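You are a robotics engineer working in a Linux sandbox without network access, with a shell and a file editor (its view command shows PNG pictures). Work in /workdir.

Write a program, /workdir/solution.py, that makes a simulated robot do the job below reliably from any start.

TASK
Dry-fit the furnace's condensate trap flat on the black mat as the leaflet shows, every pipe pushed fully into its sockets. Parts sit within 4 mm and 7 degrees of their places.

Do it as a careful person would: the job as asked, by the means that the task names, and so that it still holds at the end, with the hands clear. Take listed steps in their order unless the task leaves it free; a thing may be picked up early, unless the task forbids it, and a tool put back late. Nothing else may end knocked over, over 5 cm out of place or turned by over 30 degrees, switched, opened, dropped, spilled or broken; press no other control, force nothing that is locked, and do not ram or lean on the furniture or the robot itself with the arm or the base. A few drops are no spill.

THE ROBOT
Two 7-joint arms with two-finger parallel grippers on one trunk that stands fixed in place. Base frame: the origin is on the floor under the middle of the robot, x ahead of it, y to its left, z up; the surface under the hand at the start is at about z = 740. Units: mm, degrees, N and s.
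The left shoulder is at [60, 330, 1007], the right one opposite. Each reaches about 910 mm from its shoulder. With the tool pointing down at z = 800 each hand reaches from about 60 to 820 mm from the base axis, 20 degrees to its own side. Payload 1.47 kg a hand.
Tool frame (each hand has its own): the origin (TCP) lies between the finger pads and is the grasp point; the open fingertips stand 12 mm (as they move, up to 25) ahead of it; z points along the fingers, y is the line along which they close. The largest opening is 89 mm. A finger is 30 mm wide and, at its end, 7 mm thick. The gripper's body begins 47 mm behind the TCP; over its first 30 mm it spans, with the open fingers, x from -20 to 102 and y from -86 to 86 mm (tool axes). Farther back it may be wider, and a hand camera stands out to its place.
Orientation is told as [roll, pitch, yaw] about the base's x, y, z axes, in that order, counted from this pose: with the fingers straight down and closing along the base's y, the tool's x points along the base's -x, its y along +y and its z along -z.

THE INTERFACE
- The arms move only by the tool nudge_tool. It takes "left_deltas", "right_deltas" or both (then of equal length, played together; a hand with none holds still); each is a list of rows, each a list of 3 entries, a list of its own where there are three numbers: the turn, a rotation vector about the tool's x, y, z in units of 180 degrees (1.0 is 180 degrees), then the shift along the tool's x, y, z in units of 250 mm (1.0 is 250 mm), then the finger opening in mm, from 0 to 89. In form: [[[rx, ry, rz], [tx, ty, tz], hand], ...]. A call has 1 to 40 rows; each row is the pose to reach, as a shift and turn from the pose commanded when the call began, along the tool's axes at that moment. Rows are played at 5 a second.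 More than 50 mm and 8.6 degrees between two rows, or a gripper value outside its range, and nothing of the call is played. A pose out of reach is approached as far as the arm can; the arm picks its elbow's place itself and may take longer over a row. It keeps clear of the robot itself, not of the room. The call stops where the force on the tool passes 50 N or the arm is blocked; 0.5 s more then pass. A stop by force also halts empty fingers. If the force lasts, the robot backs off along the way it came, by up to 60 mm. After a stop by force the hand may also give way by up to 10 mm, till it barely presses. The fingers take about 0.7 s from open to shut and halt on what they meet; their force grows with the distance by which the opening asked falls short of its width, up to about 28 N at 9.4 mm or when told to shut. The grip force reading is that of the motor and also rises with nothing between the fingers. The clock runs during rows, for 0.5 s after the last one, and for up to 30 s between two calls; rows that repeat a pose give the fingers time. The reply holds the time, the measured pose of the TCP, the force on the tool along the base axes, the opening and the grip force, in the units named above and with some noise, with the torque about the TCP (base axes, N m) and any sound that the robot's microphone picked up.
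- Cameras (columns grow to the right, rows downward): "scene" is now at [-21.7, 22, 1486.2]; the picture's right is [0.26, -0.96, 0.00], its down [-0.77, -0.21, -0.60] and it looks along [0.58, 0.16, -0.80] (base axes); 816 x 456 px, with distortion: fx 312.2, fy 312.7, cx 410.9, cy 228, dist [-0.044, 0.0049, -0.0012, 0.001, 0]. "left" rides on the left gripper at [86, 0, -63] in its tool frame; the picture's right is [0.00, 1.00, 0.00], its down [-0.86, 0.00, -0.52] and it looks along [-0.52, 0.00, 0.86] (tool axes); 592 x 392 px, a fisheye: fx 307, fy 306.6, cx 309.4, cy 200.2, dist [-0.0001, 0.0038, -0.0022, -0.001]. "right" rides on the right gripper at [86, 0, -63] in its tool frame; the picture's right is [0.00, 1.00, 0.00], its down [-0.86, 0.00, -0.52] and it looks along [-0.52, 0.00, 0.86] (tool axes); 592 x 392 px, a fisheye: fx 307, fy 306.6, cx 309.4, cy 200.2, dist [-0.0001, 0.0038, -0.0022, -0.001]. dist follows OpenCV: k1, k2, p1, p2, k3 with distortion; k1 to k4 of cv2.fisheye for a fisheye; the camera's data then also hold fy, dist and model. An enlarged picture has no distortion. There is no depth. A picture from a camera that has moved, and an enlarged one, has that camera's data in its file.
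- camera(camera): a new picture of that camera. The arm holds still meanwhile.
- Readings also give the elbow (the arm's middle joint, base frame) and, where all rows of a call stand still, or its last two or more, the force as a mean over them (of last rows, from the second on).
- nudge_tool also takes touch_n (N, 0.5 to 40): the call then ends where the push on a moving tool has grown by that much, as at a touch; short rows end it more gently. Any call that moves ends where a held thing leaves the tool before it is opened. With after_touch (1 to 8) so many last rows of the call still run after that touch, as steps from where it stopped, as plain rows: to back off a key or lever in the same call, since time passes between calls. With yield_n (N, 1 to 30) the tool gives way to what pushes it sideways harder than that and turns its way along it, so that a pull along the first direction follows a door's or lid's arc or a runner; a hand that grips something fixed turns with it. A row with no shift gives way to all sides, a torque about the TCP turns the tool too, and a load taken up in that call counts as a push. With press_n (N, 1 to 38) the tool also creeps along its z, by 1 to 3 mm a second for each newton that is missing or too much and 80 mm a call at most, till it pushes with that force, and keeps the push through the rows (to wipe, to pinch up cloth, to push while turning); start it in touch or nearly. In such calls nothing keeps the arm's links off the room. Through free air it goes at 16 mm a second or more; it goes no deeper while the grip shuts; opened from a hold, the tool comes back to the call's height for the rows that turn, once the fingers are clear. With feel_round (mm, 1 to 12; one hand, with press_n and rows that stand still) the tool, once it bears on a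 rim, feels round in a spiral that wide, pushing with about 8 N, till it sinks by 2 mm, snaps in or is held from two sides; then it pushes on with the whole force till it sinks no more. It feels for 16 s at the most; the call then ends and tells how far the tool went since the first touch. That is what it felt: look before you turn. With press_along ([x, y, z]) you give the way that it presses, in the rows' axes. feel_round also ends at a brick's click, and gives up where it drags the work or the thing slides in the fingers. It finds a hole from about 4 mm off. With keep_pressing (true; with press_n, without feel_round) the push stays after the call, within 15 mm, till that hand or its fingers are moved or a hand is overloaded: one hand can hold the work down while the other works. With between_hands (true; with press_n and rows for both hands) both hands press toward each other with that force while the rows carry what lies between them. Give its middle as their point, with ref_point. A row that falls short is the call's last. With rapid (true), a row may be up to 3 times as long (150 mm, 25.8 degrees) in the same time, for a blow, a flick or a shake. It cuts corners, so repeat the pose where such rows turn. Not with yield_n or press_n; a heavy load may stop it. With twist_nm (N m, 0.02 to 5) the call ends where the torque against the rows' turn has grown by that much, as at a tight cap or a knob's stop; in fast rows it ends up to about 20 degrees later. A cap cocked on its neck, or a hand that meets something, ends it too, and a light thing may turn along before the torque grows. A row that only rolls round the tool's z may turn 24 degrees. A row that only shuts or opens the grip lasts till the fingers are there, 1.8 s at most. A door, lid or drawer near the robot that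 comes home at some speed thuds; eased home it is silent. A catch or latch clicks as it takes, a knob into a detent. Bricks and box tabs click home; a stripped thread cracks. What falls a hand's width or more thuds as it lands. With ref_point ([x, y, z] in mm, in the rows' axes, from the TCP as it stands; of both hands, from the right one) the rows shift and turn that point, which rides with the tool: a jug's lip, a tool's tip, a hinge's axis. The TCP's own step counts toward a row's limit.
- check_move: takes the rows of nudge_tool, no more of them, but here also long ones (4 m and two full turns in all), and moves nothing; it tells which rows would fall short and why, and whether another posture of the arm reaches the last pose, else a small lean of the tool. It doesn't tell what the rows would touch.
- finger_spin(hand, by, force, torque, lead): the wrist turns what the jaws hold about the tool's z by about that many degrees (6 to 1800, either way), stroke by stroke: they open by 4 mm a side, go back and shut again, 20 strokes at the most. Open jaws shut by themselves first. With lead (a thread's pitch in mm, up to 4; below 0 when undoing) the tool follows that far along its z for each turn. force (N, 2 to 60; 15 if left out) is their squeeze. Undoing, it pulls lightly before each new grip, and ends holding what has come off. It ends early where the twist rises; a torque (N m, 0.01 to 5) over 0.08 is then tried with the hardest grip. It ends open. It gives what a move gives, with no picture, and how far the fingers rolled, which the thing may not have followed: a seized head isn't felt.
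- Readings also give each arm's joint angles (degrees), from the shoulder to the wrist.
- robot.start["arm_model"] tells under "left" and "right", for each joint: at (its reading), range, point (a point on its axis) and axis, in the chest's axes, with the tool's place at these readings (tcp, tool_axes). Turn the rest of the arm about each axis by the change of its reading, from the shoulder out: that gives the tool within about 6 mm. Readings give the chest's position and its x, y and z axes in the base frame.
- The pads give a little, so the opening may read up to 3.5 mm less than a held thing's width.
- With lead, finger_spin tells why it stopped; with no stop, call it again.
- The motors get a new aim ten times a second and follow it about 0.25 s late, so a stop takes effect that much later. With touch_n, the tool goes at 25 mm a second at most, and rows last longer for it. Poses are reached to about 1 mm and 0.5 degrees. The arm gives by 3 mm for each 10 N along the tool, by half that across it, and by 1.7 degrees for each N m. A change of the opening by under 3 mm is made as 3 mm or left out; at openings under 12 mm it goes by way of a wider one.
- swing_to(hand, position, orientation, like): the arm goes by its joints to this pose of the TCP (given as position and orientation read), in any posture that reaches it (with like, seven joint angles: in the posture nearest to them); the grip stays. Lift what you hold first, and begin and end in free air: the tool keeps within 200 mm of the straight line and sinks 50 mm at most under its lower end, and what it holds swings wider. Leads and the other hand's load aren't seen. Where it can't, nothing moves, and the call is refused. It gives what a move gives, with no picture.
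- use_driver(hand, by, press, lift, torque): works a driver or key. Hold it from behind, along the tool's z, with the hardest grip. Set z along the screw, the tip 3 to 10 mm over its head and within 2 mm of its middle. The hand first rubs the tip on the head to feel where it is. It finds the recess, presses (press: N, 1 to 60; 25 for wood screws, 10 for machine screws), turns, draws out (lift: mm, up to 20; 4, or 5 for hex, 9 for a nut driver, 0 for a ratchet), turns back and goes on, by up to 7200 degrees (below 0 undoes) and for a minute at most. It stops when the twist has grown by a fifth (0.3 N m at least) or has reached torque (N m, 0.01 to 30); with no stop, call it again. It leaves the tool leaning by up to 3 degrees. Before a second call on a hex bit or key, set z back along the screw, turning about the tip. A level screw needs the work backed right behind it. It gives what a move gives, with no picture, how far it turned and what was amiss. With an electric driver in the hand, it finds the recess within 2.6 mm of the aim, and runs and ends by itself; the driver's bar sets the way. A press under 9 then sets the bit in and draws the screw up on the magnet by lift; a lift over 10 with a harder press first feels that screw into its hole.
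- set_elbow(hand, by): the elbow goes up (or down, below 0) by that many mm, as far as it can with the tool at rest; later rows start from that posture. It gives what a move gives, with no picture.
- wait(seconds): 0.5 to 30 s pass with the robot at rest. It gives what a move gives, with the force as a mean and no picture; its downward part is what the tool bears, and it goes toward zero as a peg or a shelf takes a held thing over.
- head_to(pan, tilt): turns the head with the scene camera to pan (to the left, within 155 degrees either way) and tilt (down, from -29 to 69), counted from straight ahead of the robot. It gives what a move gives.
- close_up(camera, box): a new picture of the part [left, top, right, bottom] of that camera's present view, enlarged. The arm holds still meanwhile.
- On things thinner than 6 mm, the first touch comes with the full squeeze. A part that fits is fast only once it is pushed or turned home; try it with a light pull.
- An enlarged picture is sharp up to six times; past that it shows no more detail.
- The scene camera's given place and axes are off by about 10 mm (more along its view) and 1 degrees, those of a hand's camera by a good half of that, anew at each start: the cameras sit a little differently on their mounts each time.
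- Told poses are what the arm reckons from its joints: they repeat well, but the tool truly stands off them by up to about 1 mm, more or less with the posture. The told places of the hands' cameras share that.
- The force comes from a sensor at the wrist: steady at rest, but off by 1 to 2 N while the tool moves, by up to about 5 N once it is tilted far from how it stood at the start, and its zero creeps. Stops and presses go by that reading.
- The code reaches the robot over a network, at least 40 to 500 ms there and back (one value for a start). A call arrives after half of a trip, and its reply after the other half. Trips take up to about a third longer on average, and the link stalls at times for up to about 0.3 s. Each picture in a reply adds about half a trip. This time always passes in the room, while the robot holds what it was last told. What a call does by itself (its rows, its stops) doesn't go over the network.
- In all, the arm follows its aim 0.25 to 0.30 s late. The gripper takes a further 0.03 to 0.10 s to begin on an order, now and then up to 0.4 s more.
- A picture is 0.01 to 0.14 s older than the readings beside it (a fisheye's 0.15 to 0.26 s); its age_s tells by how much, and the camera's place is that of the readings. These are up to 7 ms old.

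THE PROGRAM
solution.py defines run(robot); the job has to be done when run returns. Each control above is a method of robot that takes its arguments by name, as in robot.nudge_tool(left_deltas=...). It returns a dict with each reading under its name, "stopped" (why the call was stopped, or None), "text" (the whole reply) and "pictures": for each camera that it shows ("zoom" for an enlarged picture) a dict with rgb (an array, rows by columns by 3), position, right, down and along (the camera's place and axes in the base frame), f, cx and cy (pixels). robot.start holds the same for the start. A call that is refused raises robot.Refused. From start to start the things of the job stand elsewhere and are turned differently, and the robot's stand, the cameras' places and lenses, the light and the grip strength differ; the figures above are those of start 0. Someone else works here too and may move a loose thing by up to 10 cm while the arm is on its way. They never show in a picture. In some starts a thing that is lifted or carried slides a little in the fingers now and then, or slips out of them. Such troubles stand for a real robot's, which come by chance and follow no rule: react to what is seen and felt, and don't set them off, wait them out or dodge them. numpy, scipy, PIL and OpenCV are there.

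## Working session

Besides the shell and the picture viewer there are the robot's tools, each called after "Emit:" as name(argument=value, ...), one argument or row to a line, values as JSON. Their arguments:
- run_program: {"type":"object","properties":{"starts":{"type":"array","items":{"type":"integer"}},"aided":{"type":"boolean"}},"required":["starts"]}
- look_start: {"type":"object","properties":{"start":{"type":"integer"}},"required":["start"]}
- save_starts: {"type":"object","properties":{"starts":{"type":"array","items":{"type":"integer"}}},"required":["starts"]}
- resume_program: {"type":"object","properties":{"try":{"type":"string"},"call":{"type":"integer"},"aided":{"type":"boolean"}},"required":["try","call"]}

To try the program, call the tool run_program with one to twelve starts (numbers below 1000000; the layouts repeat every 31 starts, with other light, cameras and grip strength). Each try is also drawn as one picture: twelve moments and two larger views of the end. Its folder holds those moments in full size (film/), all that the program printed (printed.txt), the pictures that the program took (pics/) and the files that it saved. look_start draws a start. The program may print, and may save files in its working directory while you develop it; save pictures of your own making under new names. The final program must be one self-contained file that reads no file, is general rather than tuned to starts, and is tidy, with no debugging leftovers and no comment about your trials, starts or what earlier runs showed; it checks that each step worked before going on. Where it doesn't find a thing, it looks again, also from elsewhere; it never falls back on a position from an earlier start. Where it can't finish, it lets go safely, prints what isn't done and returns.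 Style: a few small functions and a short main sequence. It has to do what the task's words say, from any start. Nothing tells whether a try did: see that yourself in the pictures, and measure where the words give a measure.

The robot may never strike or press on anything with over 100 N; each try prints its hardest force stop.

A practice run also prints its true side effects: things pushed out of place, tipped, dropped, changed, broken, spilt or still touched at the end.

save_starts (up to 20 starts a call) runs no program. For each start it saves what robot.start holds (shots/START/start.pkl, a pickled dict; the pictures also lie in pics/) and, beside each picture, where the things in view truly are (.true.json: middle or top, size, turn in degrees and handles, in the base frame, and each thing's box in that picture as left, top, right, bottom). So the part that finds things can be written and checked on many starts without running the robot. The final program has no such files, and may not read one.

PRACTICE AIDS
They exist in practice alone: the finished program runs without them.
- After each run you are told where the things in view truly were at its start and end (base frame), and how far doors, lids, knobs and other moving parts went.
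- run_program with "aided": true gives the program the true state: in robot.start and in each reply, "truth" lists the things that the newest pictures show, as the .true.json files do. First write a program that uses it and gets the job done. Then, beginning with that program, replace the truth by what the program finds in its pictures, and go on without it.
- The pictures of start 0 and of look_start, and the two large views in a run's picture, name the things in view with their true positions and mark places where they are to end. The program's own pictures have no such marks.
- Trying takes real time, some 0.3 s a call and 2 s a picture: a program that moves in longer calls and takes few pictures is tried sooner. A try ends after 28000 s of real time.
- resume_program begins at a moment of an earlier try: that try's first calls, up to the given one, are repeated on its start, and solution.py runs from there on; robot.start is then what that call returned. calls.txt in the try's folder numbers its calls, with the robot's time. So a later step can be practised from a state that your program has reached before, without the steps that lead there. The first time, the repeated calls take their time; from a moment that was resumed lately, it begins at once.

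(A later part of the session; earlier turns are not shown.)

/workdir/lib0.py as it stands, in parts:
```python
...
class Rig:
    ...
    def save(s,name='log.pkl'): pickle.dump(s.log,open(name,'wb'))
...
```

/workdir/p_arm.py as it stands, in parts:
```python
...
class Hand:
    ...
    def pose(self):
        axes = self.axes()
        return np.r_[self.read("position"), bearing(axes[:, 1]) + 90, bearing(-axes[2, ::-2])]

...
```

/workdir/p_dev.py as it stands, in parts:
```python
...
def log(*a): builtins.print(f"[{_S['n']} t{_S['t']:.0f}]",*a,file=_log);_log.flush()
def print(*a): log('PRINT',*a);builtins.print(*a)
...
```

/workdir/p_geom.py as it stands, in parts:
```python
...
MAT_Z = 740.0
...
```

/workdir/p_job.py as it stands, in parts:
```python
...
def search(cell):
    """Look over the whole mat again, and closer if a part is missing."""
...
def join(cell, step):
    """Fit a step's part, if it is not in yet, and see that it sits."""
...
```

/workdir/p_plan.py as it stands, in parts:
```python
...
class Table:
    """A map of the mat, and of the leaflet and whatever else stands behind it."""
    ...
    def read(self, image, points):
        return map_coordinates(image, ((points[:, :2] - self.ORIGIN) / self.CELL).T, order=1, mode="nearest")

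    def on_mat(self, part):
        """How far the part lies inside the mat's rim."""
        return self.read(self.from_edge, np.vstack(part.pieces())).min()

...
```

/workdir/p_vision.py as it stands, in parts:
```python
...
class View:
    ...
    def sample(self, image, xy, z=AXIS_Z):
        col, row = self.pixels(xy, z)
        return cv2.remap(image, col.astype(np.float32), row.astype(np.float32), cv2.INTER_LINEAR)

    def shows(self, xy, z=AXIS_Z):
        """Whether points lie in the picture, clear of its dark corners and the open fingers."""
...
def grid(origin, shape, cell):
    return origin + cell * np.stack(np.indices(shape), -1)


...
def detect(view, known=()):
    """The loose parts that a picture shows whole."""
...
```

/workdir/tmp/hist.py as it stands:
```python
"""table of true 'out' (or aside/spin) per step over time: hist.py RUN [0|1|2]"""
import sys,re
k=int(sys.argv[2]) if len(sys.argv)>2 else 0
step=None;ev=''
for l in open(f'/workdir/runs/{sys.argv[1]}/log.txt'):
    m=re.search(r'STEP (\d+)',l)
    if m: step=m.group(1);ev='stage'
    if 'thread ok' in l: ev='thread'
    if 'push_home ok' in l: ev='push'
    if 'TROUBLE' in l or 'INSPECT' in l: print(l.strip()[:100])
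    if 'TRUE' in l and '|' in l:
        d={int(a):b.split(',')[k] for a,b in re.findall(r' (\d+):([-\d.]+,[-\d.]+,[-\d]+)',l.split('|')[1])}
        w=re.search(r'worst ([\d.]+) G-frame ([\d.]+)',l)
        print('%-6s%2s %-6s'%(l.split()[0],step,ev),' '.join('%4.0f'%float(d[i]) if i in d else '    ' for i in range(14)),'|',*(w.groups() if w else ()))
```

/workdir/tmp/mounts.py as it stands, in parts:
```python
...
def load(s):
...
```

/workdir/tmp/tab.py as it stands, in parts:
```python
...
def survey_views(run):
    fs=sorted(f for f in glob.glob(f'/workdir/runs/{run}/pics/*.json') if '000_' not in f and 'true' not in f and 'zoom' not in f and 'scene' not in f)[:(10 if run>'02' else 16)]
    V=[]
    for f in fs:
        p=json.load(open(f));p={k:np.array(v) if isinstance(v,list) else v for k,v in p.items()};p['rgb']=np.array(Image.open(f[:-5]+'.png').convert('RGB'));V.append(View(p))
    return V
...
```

```bash
cd /workdir && for s in 1 2 3 4 6 7 8 9 10 12; do head -1 runs/023_start$s/log.txt | cut -c1-150; python3 - $s <<'E'
import re,sys,numpy as np
L=open(f'/workdir/runs/023_start{sys.argv[1]}/log.txt').read().split('\n');R={}
st=None
for i,l in enumerate(L):
    m=re.search(r'STEP (\d+)',l)
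    if m: st=int(m[1])
    if 'INSPECT' in l: st=99
    if ' measure ' in l and 'TRUE' in L[i+1] and 'frame err' in L[i+1]:
        e=np.array(re.search(r'frame err \[(.*?)\]',L[i+1])[1].split(),float);R.setdefault((l.split('measure ')[1][0],st),[]).append(e)
print('   ',' '.join('%s%d:%.1f,%.1f'%(*k,*np.median(v,0)[:2]) for k,v in R.items()))
E
done; grep examine runs/023_start6/log.txt | cut -c1-120
```

```text
[39 t119] survey edge 327.5 15 parts [array([-3.1,  3.1,  5.7, -0.4,  0.1, -0. ]), array([-1.2,  5.2,  5. ,  0.2,  0.1,  0.1])]
    r1:0.3,-0.5 l1:0.9,0.9 r3:-0.5,0.0 l5:0.6,0.6 r7:-1.8,1.4 l8:0.0,1.6
[39 t130] survey edge 327.5 14 parts [array([ 1.2, -6.3, -3.6, -0. , -0.1,  0.2]), array([-1.5,  2.5, -1.4, -0.1,  0.1,  0.1])]
    r1:0.5,0.7 r3:0.1,0.8 l5:-0.9,-0.9 l6:0.4,-1.1 r7:0.9,-0.1 l8:-0.0,-1.1 l9:-1.3,-0.5 l10:-0.3,-0.3 l7:-0.5,-0.4
[40 t126] survey edge 427.5 14 parts [array([ 2.9,  7.8,  3.8, -0.4, -0.1,  0.2]), array([ 2.9,  0.3, -8.8, -0. ,  0.4, -0.1])]
    r1:0.8,-0.8 r3:-0.2,-1.4 r5:0.6,-1.9 r7:-0.1,-1.6 r8:0.7,-1.3 l9:-0.6,1.2 l10:-0.1,0.6 l12:-0.4,0.6 l7:-0.6,0.1 l99:-0.2,0.2
[40 t120] survey edge 327.5 14 parts [array([-5.6, -7.3, -2.6, -0.3, -0.1, -0.1]), array([-2.3,  3.8,  8.1, -0.5, -0.3, -0.4])]
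    r1:0.3,0.6 r2:0.8,1.1 r3:-0.2,0.6 l5:0.1,-1.6 r7:-0.2,0.3 l8:0.6,-1.4 l9:0.9,-0.2 l10:1.1,-0.9 l7:0.2,-1.4 l99:0.3,-1.4 r99:0.5,0.1
[39 t131] survey edge 327.5 14 parts [array([ 6.7,  0.7,  8.4, -0. , -0.8,  0.2]), array([ 5.5, -6. ,  1.5,  0. ,  0. ,  0. ])]
    r1:-0.5,0.2 r3:-1.3,0.8 l5:0.2,-3.6 r7:-2.9,0.9 l8:0.7,-3.5 l9:-0.3,-3.0 l10:0.7,-2.7 l7:0.2,-2.7 r99:-0.8,1.0 l99:0.5,-3.1
[39 t120] survey edge 427.5 14 parts [array([ 4.6,  1.4, -9.5, -0.2,  0.1,  0.4]), array([ 0.1, -1.1, -1.5, -0.3,  0.6,  0. ])]
    r1:0.1,-0.8 r2:0.3,-0.1 r3:-0.9,0.3 r5:-0.9,-0.6 r7:-2.1,0.2 r8:-0.4,-0.8 l9:1.1,0.8 l10:1.2,0.1 l7:1.1,-0.3 l99:0.6,-0.5 r99:-0.5,-0.8
[40 t122] survey edge 327.5 14 parts [array([ 0.4,  0.5, -5.3,  0.5, -0.5, -0.4]), array([ 0.7, -2.4,  8. , -0.1,  0.4,  0.7])]
    r1:-0.8,0.6 r2:-0.8,0.0 r3:-1.2,0.7 l5:0.2,-0.1 r7:3.8,-6.7 l8:0.8,-0.2 l9:0.5,0.5 l10:1.0,2.5 l7:5.2,-7.7
[40 t117] survey edge 427.5 14 parts [array([ 2.4,  6.7,  8.8, -0.4,  0.4,  0.3]), array([-3.9, -0. , -1.3, -0.1,  0. ,  0.6])]
    r1:1.5,-1.4 r3:0.7,-1.1 r5:0.8,-1.9 r7:0.8,-3.3 r8:0.1,-0.9 l9:-0.2,1.8 l10:-0.1,1.5 l7:-0.2,1.4 r99:0.8,-0.1 l99:-0.2,0.9
[40 t129] survey edge 327.5 14 parts [array([ 0.9,  3.2, -1.1, -0.4, -0.6,  0.3]), array([-0.6, -1.8,  5.2, -0.6,  0.3,  0.3])]
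    r1:0.1,-1.1 r3:-1.0,-0.2 l5:0.2,0.7 r7:2.9,-4.5 l8:0.1,1.4 l9:0.1,2.8 l10:0.2,2.3 l7:0.6,1.1 l99:0.5,0.9 r99:-0.2,-0.9
[40 t119] survey edge 427.5 14 parts [array([-0.6,  1.1, 11.2,  0.6, -0.1,  0.4]), array([ 1. ,  0.6, -9.5, -0.3,  0.7, -0.1])]
    r1:1.5,0.3 r3:0.6,0.1 r5:1.1,-0.6 r7:0.5,0.1 r8:1.0,0.5
[43 t148]  examine l white tee [460.9  72.5 227. ] s1.00 err[ 0.3 -2.6  0. ] z757.0 tilt0
[60 t184]  examine l grey tee [615.3 114.1 194.2] s1.00 err[-0.1 -2.2  0.2] z757.0 tilt0
[77 t216]  examine l grey tee [549.   44.3  90.1] s0.99 err[ 0.  -3.   0.1] z757.0 tilt0
[79 t222]  examine l long pipe [503.7 401.9   4.4] s1.00 err[ 1.7 -2.1 -0.6] z753.0 tilt90
[125 t315]  examine r elbow [419.5 -69.5 309.4] s0.99 err[-0.9  0.1  0.4] z757.0 tilt0
[183 t432]  examine l short pipe [637.2 189.4 171.4] s1.00 err[ 0.2 -2.6 -0.6] z753.0 tilt90
[233 t531]  examine r elbow [ 679.7 -197.7  311.3] s0.97 err[-1.6  0.3  0.3] z757.0 tilt0
[290 t644]  examine l medium pipe [465.5 254.2 166.4] s1.00 err[ 0.5 -2.8 -0.6] z753.0 tilt90
[339 t744]  examine l white tee [419.1 438.4 137. ] s1.00 err[ 2. -2. -0.] z757.0 tilt0
[408 t900]  examine r cap [ 536.2 -145.5   17. ] s0.98 err[-0.8  0.5 -0. ] z757.0 tilt91
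[425 t936]  examine l short pipe [715.7 224.3  86.1] s1.00 err[ 0.7 -2.7  0.1] z753.0 tilt90
[468 t1029]  examine l medium pipe [458.1 316.3   4.3] s1.00 err[ 1.1 -2.7 -0.7] z753.0 tilt90
[508 t1111]  examine l short pipe [593.2 289.6  24.1] s1.00 err[ 1.2 -2.4  0.1] z753.0 tilt90
[551 t1195]  examine l short pipe [672.8 318.6   3. ] s1.00 err[ 0.8 -2.4  0. ] z753.0 tilt90
[658 t1416]  examine r adapter [ 584.  -253.6  120. ] s0.91 err[-1.2  0.5  0. ] z757.0 tilt90
[752 t1610]  examine r cap [ 658.  -189.4  196.5] s0.88 err[0.  0.6 0.5] z757.0 tilt90
[866 t1840]  examine r barb [ 603.3 -345.1  276. ] s0.96 err[-0.4 -0.1  0. ] z757.0 tilt90
```

```bash
cd /workdir && python3 - <<'E'
import pickle,numpy as np
np.set_printoptions(precision=0,suppress=True)
V=pickle.load(open('runs/023_start1/views.pkl','rb'))
for v in [V[0],V[5],V[8],V[-12],V[-2],V[-1]]: print(v['n'],[(k,p) for k,p in v['loose']])
E
cat tmp/tab.py | head -20; ls runs/023_start1/pics | tail -24 | tr '\n' ' '
```

```text
28 [('white tee', array([ 584., -445.,  230.])), ('long pipe', array([452., 472.,  17.])), ('medium pipe', array([480., 398.,  15.])), ('elbow', array([ 404., -331.,  203.])), ('grey tee', array([ 500., -111.,  136.])), ('elbow', array([468.,  10., 121.])), ('medium pipe', array([431., 273.,  -5.])), ('short pipe', array([620., 356., 170.])), ('short pipe', array([714., 435.,  34.])), ('short pipe', array([705., 235., 102.])), ('short pipe', array([524., 269.,  -6.])), ('barb', array([ 517., -289.,  275.])), ('adapter', array([ 595., -332.,  120.])), ('cap', array([ 588., -232.,   19.])), ('adapter', array([ 696., -232.,   86.]))]
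39 [('white tee', array([ 584., -445.,  230.])), ('long pipe', array([452., 472.,  17.])), ('medium pipe', array([480., 398.,  15.])), ('elbow', array([ 404., -331.,  203.])), ('grey tee', array([ 500., -111.,  136.])), ('elbow', array([468.,  10., 121.])), ('medium pipe', array([431., 273.,  -5.])), ('short pipe', array([620., 356., 170.])), ('short pipe', array([714., 435.,  34.])), ('short pipe', array([705., 235., 102.])), ('short pipe', array([524., 269.,  -6.])), ('barb', array([ 517., -289.,  275.])), ('adapter', array([ 595., -332.,  120.])), ('cap', array([ 588., -232.,   19.])), ('adapter', array([ 696., -232.,   86.]))]
69 [('white tee', array([ 584., -445.,  230.])), ('long pipe', array([452., 472.,  17.])), ('medium pipe', array([480., 398.,  15.])), ('elbow', array([ 404., -331.,  203.])), ('elbow', array([418., 200., 166.])), ('medium pipe', array([431., 273.,  -5.])), ('short pipe', array([620., 356., 170.])), ('short pipe', array([714., 435.,  34.])), ('short pipe', array([705., 235., 102.])), ('short pipe', array([524., 269.,  -6.])), ('barb', array([ 517., -289.,  275.])), ('adapter', array([ 595., -332.,  120.])), ('cap', array([ 588., -232.,   19.])), ('adapter', array([ 696., -232.,   86.])), ('grey tee', array([548.,  45.,  90.]))]
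341 [('medium pipe', array([479., 398.,  15.])), ('short pipe', array([620., 356., 170.])), ('short pipe', array([714., 435.,  34.])), ('short pipe', array([705., 235., 102.])), ('barb', array([ 517., -289.,  275.])), ('adapter', array([ 595., -332.,  120.])), ('cap', array([ 588., -232.,   19.])), ('adapter', array([ 696., -232.,   86.]))]
508 [('short pipe', array([713., 435.,  34.])), ('short pipe', array([620., 356., 170.])), ('barb', array([ 517., -289.,  274.])), ('adapter', array([ 595., -331.,  120.])), ('cap', array([ 588., -232.,   19.])), ('short pipe', array([782., 178.,  -2.]))]
528 [('short pipe', array([713., 435.,  34.])), ('short pipe', array([620., 356., 170.])), ('barb', array([ 517., -289.,  274.])), ('adapter', array([ 595., -331.,  120.])), ('cap', array([ 588., -232.,   19.])), ('short pipe', array([782., 178.,  -2.]))]
import sys,json,glob,pickle,numpy as np,re
src=open('/workdir/solution.py').read()
exec(src[:src.index('# ================= development')] if '# ================= development' in src else src)
from PIL import Image
def survey_views(run):
    fs=sorted(f for f in glob.glob(f'/workdir/runs/{run}/pics/*.json') if '000_' not in f and 'true' not in f and 'zoom' not in f and 'scene' not in f)[:(10 if run>'02' else 16)]
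    V=[]
    for f in fs:
        p=json.load(open(f));p={k:np.array(v) if isinstance(v,list) else v for k,v in p.items()};p['rgb']=np.array(Image.open(f[:-5]+'.png').convert('RGB'));V.append(View(p))
    return V
if __name__=='__main__':
    V=survey_views(sys.argv[1]);xy=grid(Table.ORIGIN,Table.SHAPE,Table.CELL);ims=[]
    for v in V:
        im=v.sample(v.rgb,xy,MAT_Z)*v.shows(xy,MAT_Z)[...,None];ims.append(cv2.resize(np.uint8(np.clip(im*1.6,0,255))[::-1,::-1],(320,170),interpolation=cv2.INTER_AREA))
    t=Table(V);print(t.near_edge)
    ims.append(cv2.resize(np.repeat(np.uint8(t.from_edge>0)[::-1,::-1,None]*255,3,2),(320,170)));ims.append(ims[0]*0)
    Image.fromarray(np.vstack([np.hstack(ims[i:i+3]) for i in range(0,12,3)])).save('/workdir/tmp/m.png')
763_right.json 763_right.png 765_right.json 765_right.png 768_left.json 768_left.png 770_left.json 770_left.png 772_left.json 772_left.png 774_left.json 774_left.png 776_left.json 776_left.png 779_right.json 779_right.png 781_right.json 781_right.png 783_right.json 783_right.png 785_right.json 785_right.png 788_right.json 788_right.png 
```

```bash
cd /workdir && OMP_NUM_THREADS=1 python3 - <<'E'
import sys;sys.path.insert(0,'tmp')
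from tab import *
V=survey_views('023_start1');t=Table(V)
xy=grid(Table.ORIGIN,Table.SHAPE,Table.CELL)
ims=[]
for i in (1,4,9):
    v=V[i];im=np.uint8(np.clip(v.sample(v.rgb,xy,MAT_Z)*v.shows(xy,MAT_Z)[...,None]*1.3,0,255))
    edge=(t.from_edge>0)&(t.from_edge<4);im[edge]=(255,0,0)
    for p in ((782,178),(696,-232)): cv2.circle(im,(int((p[1]+800)/2.5),int((p[0]-220)/2.5)),6,(0,255,0),1)
    ims.append(im[::-1,::-1])
Image.fromarray(np.vstack(ims)).save('tmp/m.png')
for v in V: print([(p.kind,p.pose.round(),round(p.support,2),round(t.on_mat(p))) for p in detect(v) if p.support<0.88])
E
```

```text
[]
[]
[]
[]
[]
[('barb', array([ 515., -293.,  275.]), np.float64(0.85), 160)]
[('adapter', array([ 595., -337.,  120.]), np.float64(0.86), 114), ('barb', array([ 516., -296.,  275.]), np.float64(0.66), 160), ('adapter', array([ 696., -237.,   86.]), np.float64(0.65), 0)]
[('adapter', array([ 601., -333.,  120.]), np.float64(0.85), 107)]
[]
[('grey tee', array([ 500., -107.,  136.]), np.float64(0.87), 137), ('barb', array([ 517., -288.,  275.]), np.float64(0.69), 157)]
```

View /workdir/tmp/m.png

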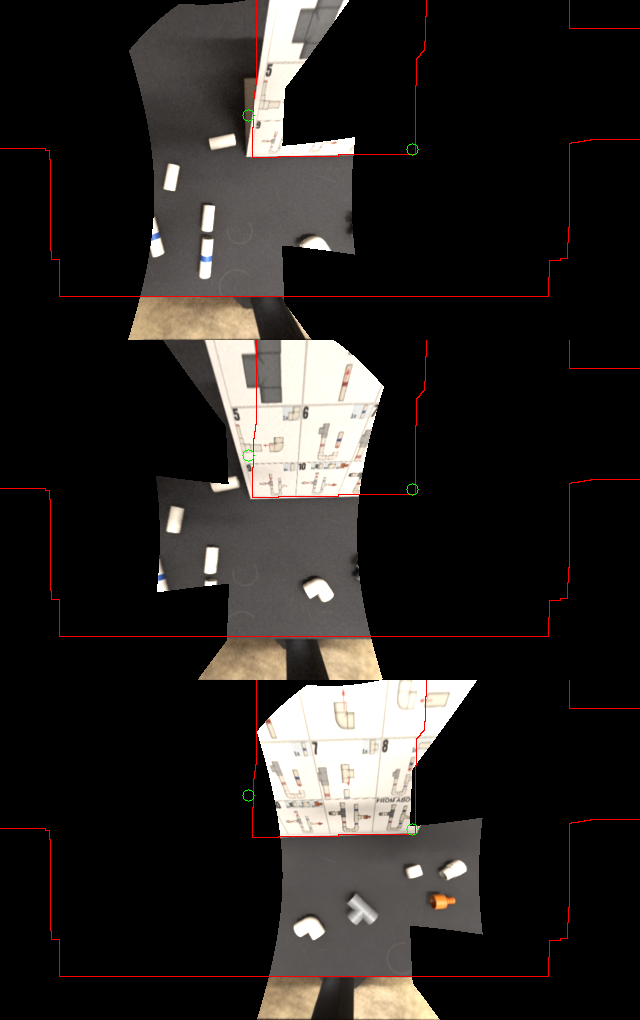

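```bash
cd /workdir && sed -n '/^\[30[0-9] /,/^\[352 /p' runs/023_start3/log.txt | cut -c1-230 | head -14; sed -n '306,321p' runs/023_start3/trace.txt | cut -d'|' -f1 | cut -c1-150; python3 tmp/hist.py 023_start9 0 | tail -22; python3 tmp/hist.py 023_start9 1 | tail -9
```

```text
[306 t670]   measure r trap [647.6  43.3  -0.9] | 1:-0.1,-0.2,0.1 4:0.8,0.2,0.2 5:29.5,0.4,0.0
[306 t670]      TRUE worst 1.0 G-frame 2.6 frame err [ 0.1 -1.8 -0.3] | 0:-0.5,0.3,1 1:-0.5,0.1,-0z756 2:-0.0,0.0,-0 3:-0.2,1.0,2z756 4:0.5,0.1,1 5:28.6,0.9,-0z753
[321 t704] TROUBLE in push_home what the right hand holds has caught
[327 t719] SEARCH ()
[349 t767]  found 8 loose 6 laid
[349 t767] STEP 5 medium pipe
[349 t767]  joint r (180, 16, 0, 9)
[351 t788]   measure r trap [648.3  43.5  -1.3] | 1:0.3,0.3,-0.6 4:0.7,-0.8,4.6(s0.83) 5:19.2,0.5,1.2
[351 t788]      TRUE worst 3.3 G-frame 6.7 frame err [ 3.4 -3.1 -1. ] | 0:-3.1,-1.3,0 1:2.0,-0.1,-2z756 2:2.8,0.9,1 3:-0.4,0.7,3z756 4:-0.2,-2.4,3 5:21.6,1.1,0z753
[367 t822]   squeezed: pusher 3.6 holder 4.4 N, holder at -3.5
[372 t836]   push_home ok
[375 t839]   measure r trap [649.6  43.4  -1.3] | 1:-0.0,0.1,-0.0 4:0.9,0.1,0.2 5:0.5,0.8,-0.4
[375 t839]      TRUE worst 1.0 G-frame 1.4 frame err [ 0.9 -1.9 -0.5] | 0:-0.1,-0.0,-0 1:-0.2,0.5,-0z756 2:0.5,0.1,1 3:-0.4,0.1,-2z756 4:0.2,0.3,-0 5:0.6,0.8,-0z755
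[375 t839] STEP 6 white tee
306 camera
307 672.8 r 5 [590.4, -50.1, 815.9] [-0.4, -16.1, 179.4] F [0.5, 0.4, -0.3] M [-0.03, 0.08, 0.02] o 38.0 0.0 
308 675.4 r 2 [590.5, -50.0, 770.9] [0.2, -15.9, 178.7] F [0.0, 0.5, 0.3] M [-0.04, 0.0, 0.03] o 38.0 0.1 
309 676.9 r 2 [590.5, -50.0, 770.9] [0.2, -15.9, 178.7] F [-0.2, 0.3, 0.3] M [-0.02, -0.03, 0.02] o 26.0 22.0 
310 682.6 l 25 [403.9, 71.0, 845.2] [0.0, -9.1, -0.9] F [0.0, -0.1, 0.9] M [0.0, 0.04, 0.0] o 0.0 18.0 
311 685.3 l 5 [443.0, -46.4, 815.4] [-0.1, -9.1, -0.7] F [0.2, 0.0, 0.9] M [0.0, 0.07, 0.0] o 0.0 17.8 
312 688.0 l 2 [442.1, -46.8, 770.2] [-0.1, -9.1, -0.7] F [0.2, -0.1, 0.9] M [0.0, 0.06, 0.01] o 0.0 18.5 
313 689.3 l 3 [442.8, -46.5, 770.1] [-0.1, -9.1, -0.7] F [0.0, -0.2, 0.8] M [0.02, 0.04, 0.01] o 0.0 18.3 
314 690.7 l 3 [443.1, -47.7, 769.1] [-0.2, -8.6, -1.2] F [0.2, -0.1, 0.8] M [0.02, 0.06, 0.01] o 0.0 17.7 
315 692.1 l 3 [442.0, -47.7, 769.4] [0.3, -9.1, -0.9] F [0.3, -0.2, 0.8] M [0.02, 0.08, 0.01] o 0.0 18.3 
316 693.4 l 3 [443.2, -47.6, 769.6] [0.3, -9.1, -0.9] F [0.2, 0.0, 0.6] M [-0.01, 0.05, 0.0] o 0.0 17.4 
317 695.2 l 5 [450.4, -47.3, 769.2] [-0.2, -9.1, -0.8] F [0.0, -0.1, 0.7] M [0.01, 0.04, 0.0] o 0.0 17.6 
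318 696.8 r 4 [588.5, -50.6, 774.1] [0.2, -15.9, 179.2] F [0.2, 0.6, -0.2] M [-0.05, 0.03, 0.04] o 26.0 21.6 
319 700.2 r 13 [574.0, -51.5, 775.2] [-0.3, -15.3, 178.9] F [6.0, 0.4, -1.8] M [-0.07, -0.22, -0.02] o 26.0 22.0 
320 703.0 r 10 [567.5, -51.6, 777.9] [0.0, -15.1, 178.8] F [14.5, -0.9, 0.8] M [-0.06, -0.46, 0.02] o 26.0 22.6 
321 704.3 r 3 [569.2, -50.4, 774.9] [0.1, -16.4, 179.2] F [6.9, -1.6, 4.0] M [-0.1, 0.06, 0.13] o 26.0 22.0 
[615   9 stage     0    0   -0   -1   -0   -1   -1    6    0    2    3                | 5.5 6.2
[622   9 stage     0    0   -0   -1   -0   -1   -1    6    0    2    3                | 5.5 6.2
[645   9 thread   -0   -0    0   -0    0   -1   -1    7   -0   12    4   22           | 11.8 11.7
[669   9 push      0    0    1   -0   -0   -1   -0    6    0    2    6    2           | 6.3 8.0
[671  10 stage     0    0    1   -0   -0   -1   -0    6    0    2    6    2           | 6.3 8.0
[690  10 push     -0    1    0   -0   -1    0    0    7    1    2    1    2           | 6.6 8.5
[712  10 push     -0    1    0   -0   -1    0    0    7    1    2    1    2   29      | 6.6 8.5
[732  10 thread    0    1    2    0   -0   -1   -1    6    0    2    9    3   21      | 9.1 9.1
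[755  10 push     -0   -0   -1    0   -0   -1   -1    6    0    2    0    2    0      | 6.4 7.6
[758   7 stage    -0   -0   -1    0   -0   -1   -1    6    0    2    0    2    0      | 6.4 7.6
[787   7 push     -1   -1    0    0   -0   -1   -1    4    0    2    1    2    1      | 3.6 4.7
[802   7 push     -1   -1    0    0   -0   -1   -1    4    0    2    1    2    1   33 | 3.6 4.7
[823   7 thread   -1   -1    0   -1   -2   -1   -0   12    0    3    1    4    0   24 | 12.2 14.4
[850   7 push     -1   -1   -0   -1   -1   -2   -1    6    0    4    1    4    1    6 | 6.0 9.5
[853   7 push     -1   -1   -0   -1   -1   -2   -1    6    0    4    1    4    1    6 | 6.0 9.5
[853 t1610] INSPECT {0: 2.4, 4: 1.3, 8: 6.0, 11: 3.3, 12: 4.5, 13: 5.9}
[856   7 push     -1   -1   -0   -1   -1   -2   -1    6    0    4    1    4    1    6 | 6.0 9.5
[875   7 push     -1   -1   -0   -0    0   -1   -1    6   -0    2    1    2    1   12 | 6.1 7.5
[875 t1659] INSPECT {0: 2.1, 4: 0.5, 8: 0.7, 11: 1.8, 12: 3.0, 13: 11.1}
[878   7 push     -1   -1   -1   -0    0   -1   -1    5    0    2    1    3    1   11 | 11.3 13.5
[903   7 push     -1   -1   -1    1    1   -2   -1    1   -1    1    1    1    1    1 | 2.3 4.0
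[903 t1717] INSPECT {0: 0.6, 4: 1.5, 8: 1.8, 11: 0.6, 12: 1.3, 13: 0.8}
[850   7 push      3    3    1   -1    1    3    5    1    6    0   -4   -0   -5    1 | 6.0 9.5
[853   7 push      3    3    1   -1    1    3    5    1    6    0   -4   -0   -5    1 | 6.0 9.5
[853 t1610] INSPECT {0: 2.4, 4: 1.3, 8: 6.0, 11: 3.3, 12: 4.5, 13: 5.9}
[856   7 push      3    3    1   -1    1    3    5    1    6    0   -4   -0   -5    1 | 6.0 9.5
[875   7 push      1    1   -0    0    1    0    1    2    1    1   -2   -0   -2    3 | 6.1 7.5
[875 t1659] INSPECT {0: 2.1, 4: 0.5, 8: 0.7, 11: 1.8, 12: 3.0, 13: 11.1}
[878   7 push      2    2    0    0    1   -0    0    1    0    0   -3   -0   -3    2 | 11.3 13.5
[903   7 push      0    0   -1    0    2    1    1    1   -1    1   -1    0   -1   -0 | 2.3 4.0
[903 t1717] INSPECT {0: 0.6, 4: 1.5, 8: 1.8, 11: 0.6, 12: 1.3, 13: 0.8}
```

```bash
cd /workdir && cat tmp/plan.py; python3 - <<'E'
import re,glob,numpy as np
from scipy.spatial.transform import Rotation as R
rows={}
for d in sorted(glob.glob('/workdir/runs/02[13]_start*')):
    bad={int(l[1:].split()[0]):float(re.search(r'short by ([\d.]+)',l)[1]) for l in open(d+'/log.txt') if 'would meet the other' in l}
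    for l in open(d+'/trace.txt'):
        m=re.match(r'(\d+) \S+ (\w) \d+ (\[.*?\]) (\[.*?\]) F .*\| (\[.*?\]) (\[.*?\])',l)
        if not m: continue
        P=[np.array(eval(m[i])) for i in (3,5)];W=[p+R.from_euler('xyz',eval(m[i]),degrees=True).apply([0,0,247]) for p,i in zip(P,(4,6))]
        if max(P[0][2],P[1][2])>850: continue
        side=[1,-1] if m[2]=='l' else [-1,1];f=int(W[1][0]>W[0][0]);S=np.array([60,330*side[f]]);a=W[f][:2]-S;b=W[1-f][:2]-S
        t=np.clip(a@b/(a@a),0,1);dist=np.linalg.norm(b-t*a);dz=W[1-f][2]-W[f][2]
        if dist<125 and dz>15: rows[(round(dist),round(dz/5)*5,round(np.linalg.norm(a)/10)*10,'lr'[side[f]<0],bad.get(int(m[1]),0))]=(d[-12:],m[1])
for k in sorted(rows)[:45]: print(k,rows[k])
E
```

```text
import sys
sys.path.insert(0,'/workdir/tmp')
from tab import *
for run in sys.argv[1:]:
    V=survey_views(run);t=Table(V)
    hands=[Hand(None,{},n) for n in('left','right')]
    trap=np.array([max(t.near_edge+220,520),45,0.]);out=[]
    for k,st in enumerate(STEPS[1:],1):
        try: j=plan_joint(t,hands,trap,st);out.append('%d%s%d,%d,%d,%d'%(k,j.pusher.name[0],*j[3:]))
        except Trouble: out.append('%d:FAIL'%k)
    print(run,t.near_edge,' '.join(out))
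(75, 45, 650, 'r', 0) ('s/021_start7', '458')
(84, 45, 660, 'r', 0) ('s/021_start7', '449')
(85, 45, 650, 'r', 0) ('/023_start12', '381')
(86, 45, 640, 'r', 0) ('s/023_start7', '522')
(87, 40, 650, 'r', 0) ('/023_start12', '464')
(87, 45, 640, 'r', 0) ('s/023_start9', '381')
(87, 45, 650, 'r', 0) ('s/023_start3', '426')
(88, 40, 640, 'r', 0) ('s/023_start9', '458')
(88, 45, 640, 'r', 0) ('s/023_start9', '869')
(89, 40, 640, 'r', 0) ('s/023_start7', '611')
(89, 40, 650, 'r', 0) ('s/023_start3', '531')
(90, 15, 670, 'l', 25.0) ('s/023_start7', '713')
(90, 45, 670, 'l', 0) ('s/023_start7', '756')
(91, 25, 670, 'l', 20.0) ('s/023_start3', '622')
(92, 45, 640, 'r', 0) ('s/023_start9', '861')
(92, 45, 670, 'l', 0) ('s/023_start7', '868')
(92, 45, 680, 'l', 0) ('s/023_start7', '747')
(93, 45, 630, 'r', 0) ('s/021_start7', '395')
(94, 45, 660, 'r', 0) ('s/023_start7', '512')
(94, 45, 670, 'r', 0) ('s/023_start3', '418')
(95, 30, 670, 'l', 15.0) ('s/023_start3', '784')
(95, 40, 670, 'l', 0) ('s/023_start9', '590')
(95, 45, 670, 'l', 0) ('s/023_start9', '685')
(95, 45, 670, 'r', 0) ('/023_start12', '373')
(96, 45, 660, 'r', 0) ('s/023_start9', '372')
(96, 45, 670, 'l', 0) ('s/023_start7', '894')
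(97, 45, 670, 'l', 0) ('s/023_start7', '881')
(97, 45, 670, 'r', 0) ('s/023_start9', '448')
(97, 45, 680, 'l', 0) ('s/023_start7', '1118')
(98, 45, 670, 'l', 0) ('s/023_start3', '818')
(98, 45, 670, 'r', 0) ('s/023_start7', '600')
(98, 45, 680, 'l', 0) ('s/023_start9', '750')
(98, 50, 660, 'r', 0) ('s/021_start7', '379')
(99, 45, 680, 'l', 0) ('s/023_start7', '960')
(99, 45, 680, 'r', 0) ('s/023_start3', '518')
(100, 45, 680, 'l', 0) ('s/023_start3', '1091')
(100, 45, 680, 'l', 4.0) ('s/023_start3', '772')
(100, 45, 700, 'l', 0) ('s/023_start9', '573')
(101, 45, 630, 'r', 0) ('s/023_start9', '302')
(101, 45, 640, 'r', 0) ('/023_start12', '323')
(101, 45, 680, 'l', 0) ('s/023_start7', '1107')
(101, 50, 640, 'r', 0) ('s/023_start3', '323')
(102, 45, 700, 'l', 0) ('s/023_start3', '606')
(103, 45, 680, 'l', 0) ('s/023_start3', '1080')
(103, 45, 700, 'l', 0) ('s/023_start9', '738')
```

```bash
cd /workdir && f(){ sed -n "$2p" runs/$1/trace.txt | sed 's/ F .* |/ |/; s/\] \[[^]]*\] q/] q/' ; }; f 023_start7 696,700; f 023_start7 712,713;  echo; f 023_start7 743,747; f 023_start7 755,756; echo; f 023_start12 376,381; echo;  f 023_start9 532,535; f 023_start9 570,574
```

```text
696 1429.7 l 3 [732.6, 40.5, 768.8] [0.1, 8.1, 178.2] | [379.6, -418.3, 1001.9] [0.0, -0.1, 179.8] q [30, 64, -12, 54, 9, 55, 19]
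697 1431.0 l 2 [732.5, 40.6, 768.7] [0.1, 8.1, 177.7] | [379.6, -418.3, 1001.9] [0.0, -0.1, 179.8] q [30, 64, -11, 54, 9, 55, 19]
698 1436.5 r 24 [405.6, -70.7, 840.9] [-0.3, -0.1, -2.0] | [732.7, 40.5, 768.8] [0.1, 8.1, 177.7] q [29, 4, 8, 135, -1, 41, -140]
699 1438.6 r 5 [442.5, 40.1, 814.3] [0.0, 0.1, -1.7] | [732.5, 40.4, 768.7] [0.1, 8.1, 177.7] q [35, 24, 10, 113, -6, 44, -130]
700 1442.3 r 2 [444.5, 49.8, 767.6] [0.0, 0.1, -1.7] | [732.5, 40.5, 768.7] [0.1, 8.1, 177.7] q [47, 30, -3, 112, 2, 38, -135]
712 1462.4 l 2 [703.1, 41.4, 773.3] [0.1, 8.1, 178.5] | [447.5, 49.1, 767.6] [0.1, -0.1, -2.0] q [33, 55, -12, 69, 9, 49, 20]
713 1463.5 r 2 [447.2, 47.9, 787.5] [0.1, -0.2, -2.0] | [703.1, 41.4, 773.3] [0.1, 8.2, 178.5] q [47, 28, -3, 112, 2, 41, -135]

743 1543.3 l 2 [707.5, 41.3, 814.3] [-0.1, 8.1, 178.2] | [379.5, -420.5, 1000.1] [0.1, -0.1, -180.0] q [28, 52, -4, 66, 0, 54, 23]
744 1545.8 l 1 [707.1, 41.5, 769.2] [-0.1, 8.1, 178.2] | [379.3, -420.4, 1000.1] [0.1, -0.1, -179.9] q [28, 56, -4, 67, 0, 49, 24]
745 1547.1 l 2 [707.1, 41.5, 769.4] [-0.1, 8.1, 178.2] | [379.3, -420.4, 1000.1] [0.1, -0.1, -179.9] q [28, 56, -4, 67, 0, 49, 24]
746 1552.6 r 24 [407.0, -69.8, 842.7] [-0.1, -0.2, -1.6] | [707.2, 41.5, 769.4] [-0.1, 8.1, 178.2] q [52, 4, -15, 135, 1, 41, -142]
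747 1554.2 r 5 [446.0, 48.2, 813.6] [0.3, 0.1, -1.8] | [707.1, 41.5, 769.4] [-0.1, 8.1, 178.2] q [57, 25, -13, 111, 8, 44, -140]
755 1567.4 l 2 [703.9, 41.9, 769.8] [0.4, 8.3, 178.8] | [449.4, 48.5, 768.4] [-0.2, -0.1, -1.7] q [28, 55, -4, 69, 0, 48, 24]
756 1568.5 r 2 [448.7, 48.5, 811.5] [0.0, -0.4, -1.7] | [704.0, 41.9, 769.7] [0.4, 8.3, 178.8] q [57, 26, -14, 111, 8, 44, -140]

376 759.1 r 16 [644.5, -47.2, 766.8] [0.2, -0.1, -179.7] | [454.3, -47.8, 767.3] [-0.1, 0.3, 0.0] q [25, 49, 1, 79, -1, 53, 26]
377 760.3 l 3 [456.3, -47.6, 767.3] [-0.1, 0.3, 0.0] | [645.0, -47.3, 766.8] [0.2, 0.0, -179.8] q [48, 31, -4, 110, 4, 39, -139]
378 761.7 l 3 [457.1, -47.8, 767.3] [-0.2, 0.1, 0.0] | [645.7, -47.7, 766.8] [0.2, 0.1, -179.9] q [48, 31, -4, 110, 4, 39, -139]
379 763.9 l 8 [448.8, -46.8, 767.8] [-0.3, -0.1, 0.0] | [644.4, -47.1, 766.7] [0.2, -0.2, -179.7] q [48, 30, -4, 112, 4, 38, -139]
380 765.5 r 2 [644.4, -47.1, 766.7] [0.2, -0.2, -179.7] | [448.9, -46.8, 767.7] [-0.3, -0.1, 0.0] q [25, 49, 1, 79, -1, 53, 26]
381 766.5 l 2 [448.4, -47.1, 811.6] [0.2, -0.2, 0.0] | [644.4, -47.1, 766.6] [0.2, -0.2, -179.8] q [48, 25, -4, 111, 2, 44, -137]

532 1014.9 l 3 [728.1, 42.4, 769.1] [0.0, 8.0, 178.8] | [379.6, -419.5, 1000.2] [0.1, 0.1, 180.0] q [35, 63, -20, 57, 18, 55, 16]
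533 1016.2 l 2 [728.1, 42.4, 769.0] [0.0, 8.0, 178.8] | [379.6, -419.5, 1000.2] [0.1, 0.1, 180.0] q [35, 63, -20, 57, 18, 55, 16]
534 1021.6 r 24 [401.8, -72.4, 842.5] [0.0, 0.0, -1.0] | [728.1, 42.3, 769.0] [0.0, 8.0, 178.8] q [51, 3, -14, 136, 1, 41, -143]
535 1023.6 r 5 [433.4, 23.4, 818.4] [0.0, -0.1, -1.0] | [728.0, 41.9, 769.0] [0.0, 8.0, 178.8] q [55, 20, -12, 118, 6, 43, -140]
570 1109.0 l 3 [728.6, 41.7, 769.2] [-0.1, 8.3, 179.0] | [379.5, -419.8, 1001.0] [0.1, 0.0, -179.9] q [16, 62, 15, 57, -20, 55, 32]
571 1110.1 l 2 [728.5, 41.7, 769.0] [-0.1, 8.3, 178.9] | [379.5, -419.8, 1001.0] [0.1, 0.0, -179.9] q [16, 62, 15, 57, -20, 55, 32]
572 1115.7 r 24 [401.4, -73.6, 842.2] [0.2, 0.4, -1.3] | [728.5, 41.7, 769.1] [-0.1, 8.3, 179.0] q [58, 3, -21, 136, 2, 41, -144]
573 1117.4 r 5 [441.5, 46.7, 812.9] [-0.2, -0.2, -1.0] | [728.6, 42.0, 769.0] [-0.1, 8.3, 178.9] q [62, 25, -18, 112, 11, 44, -142]
574 1119.8 r 2 [441.5, 45.7, 766.9] [-0.2, -0.2, -1.0] | [728.6, 41.8, 769.1] [-0.1, 8.3, 178.9] q [60, 30, -16, 113, 12, 39, -143]
```

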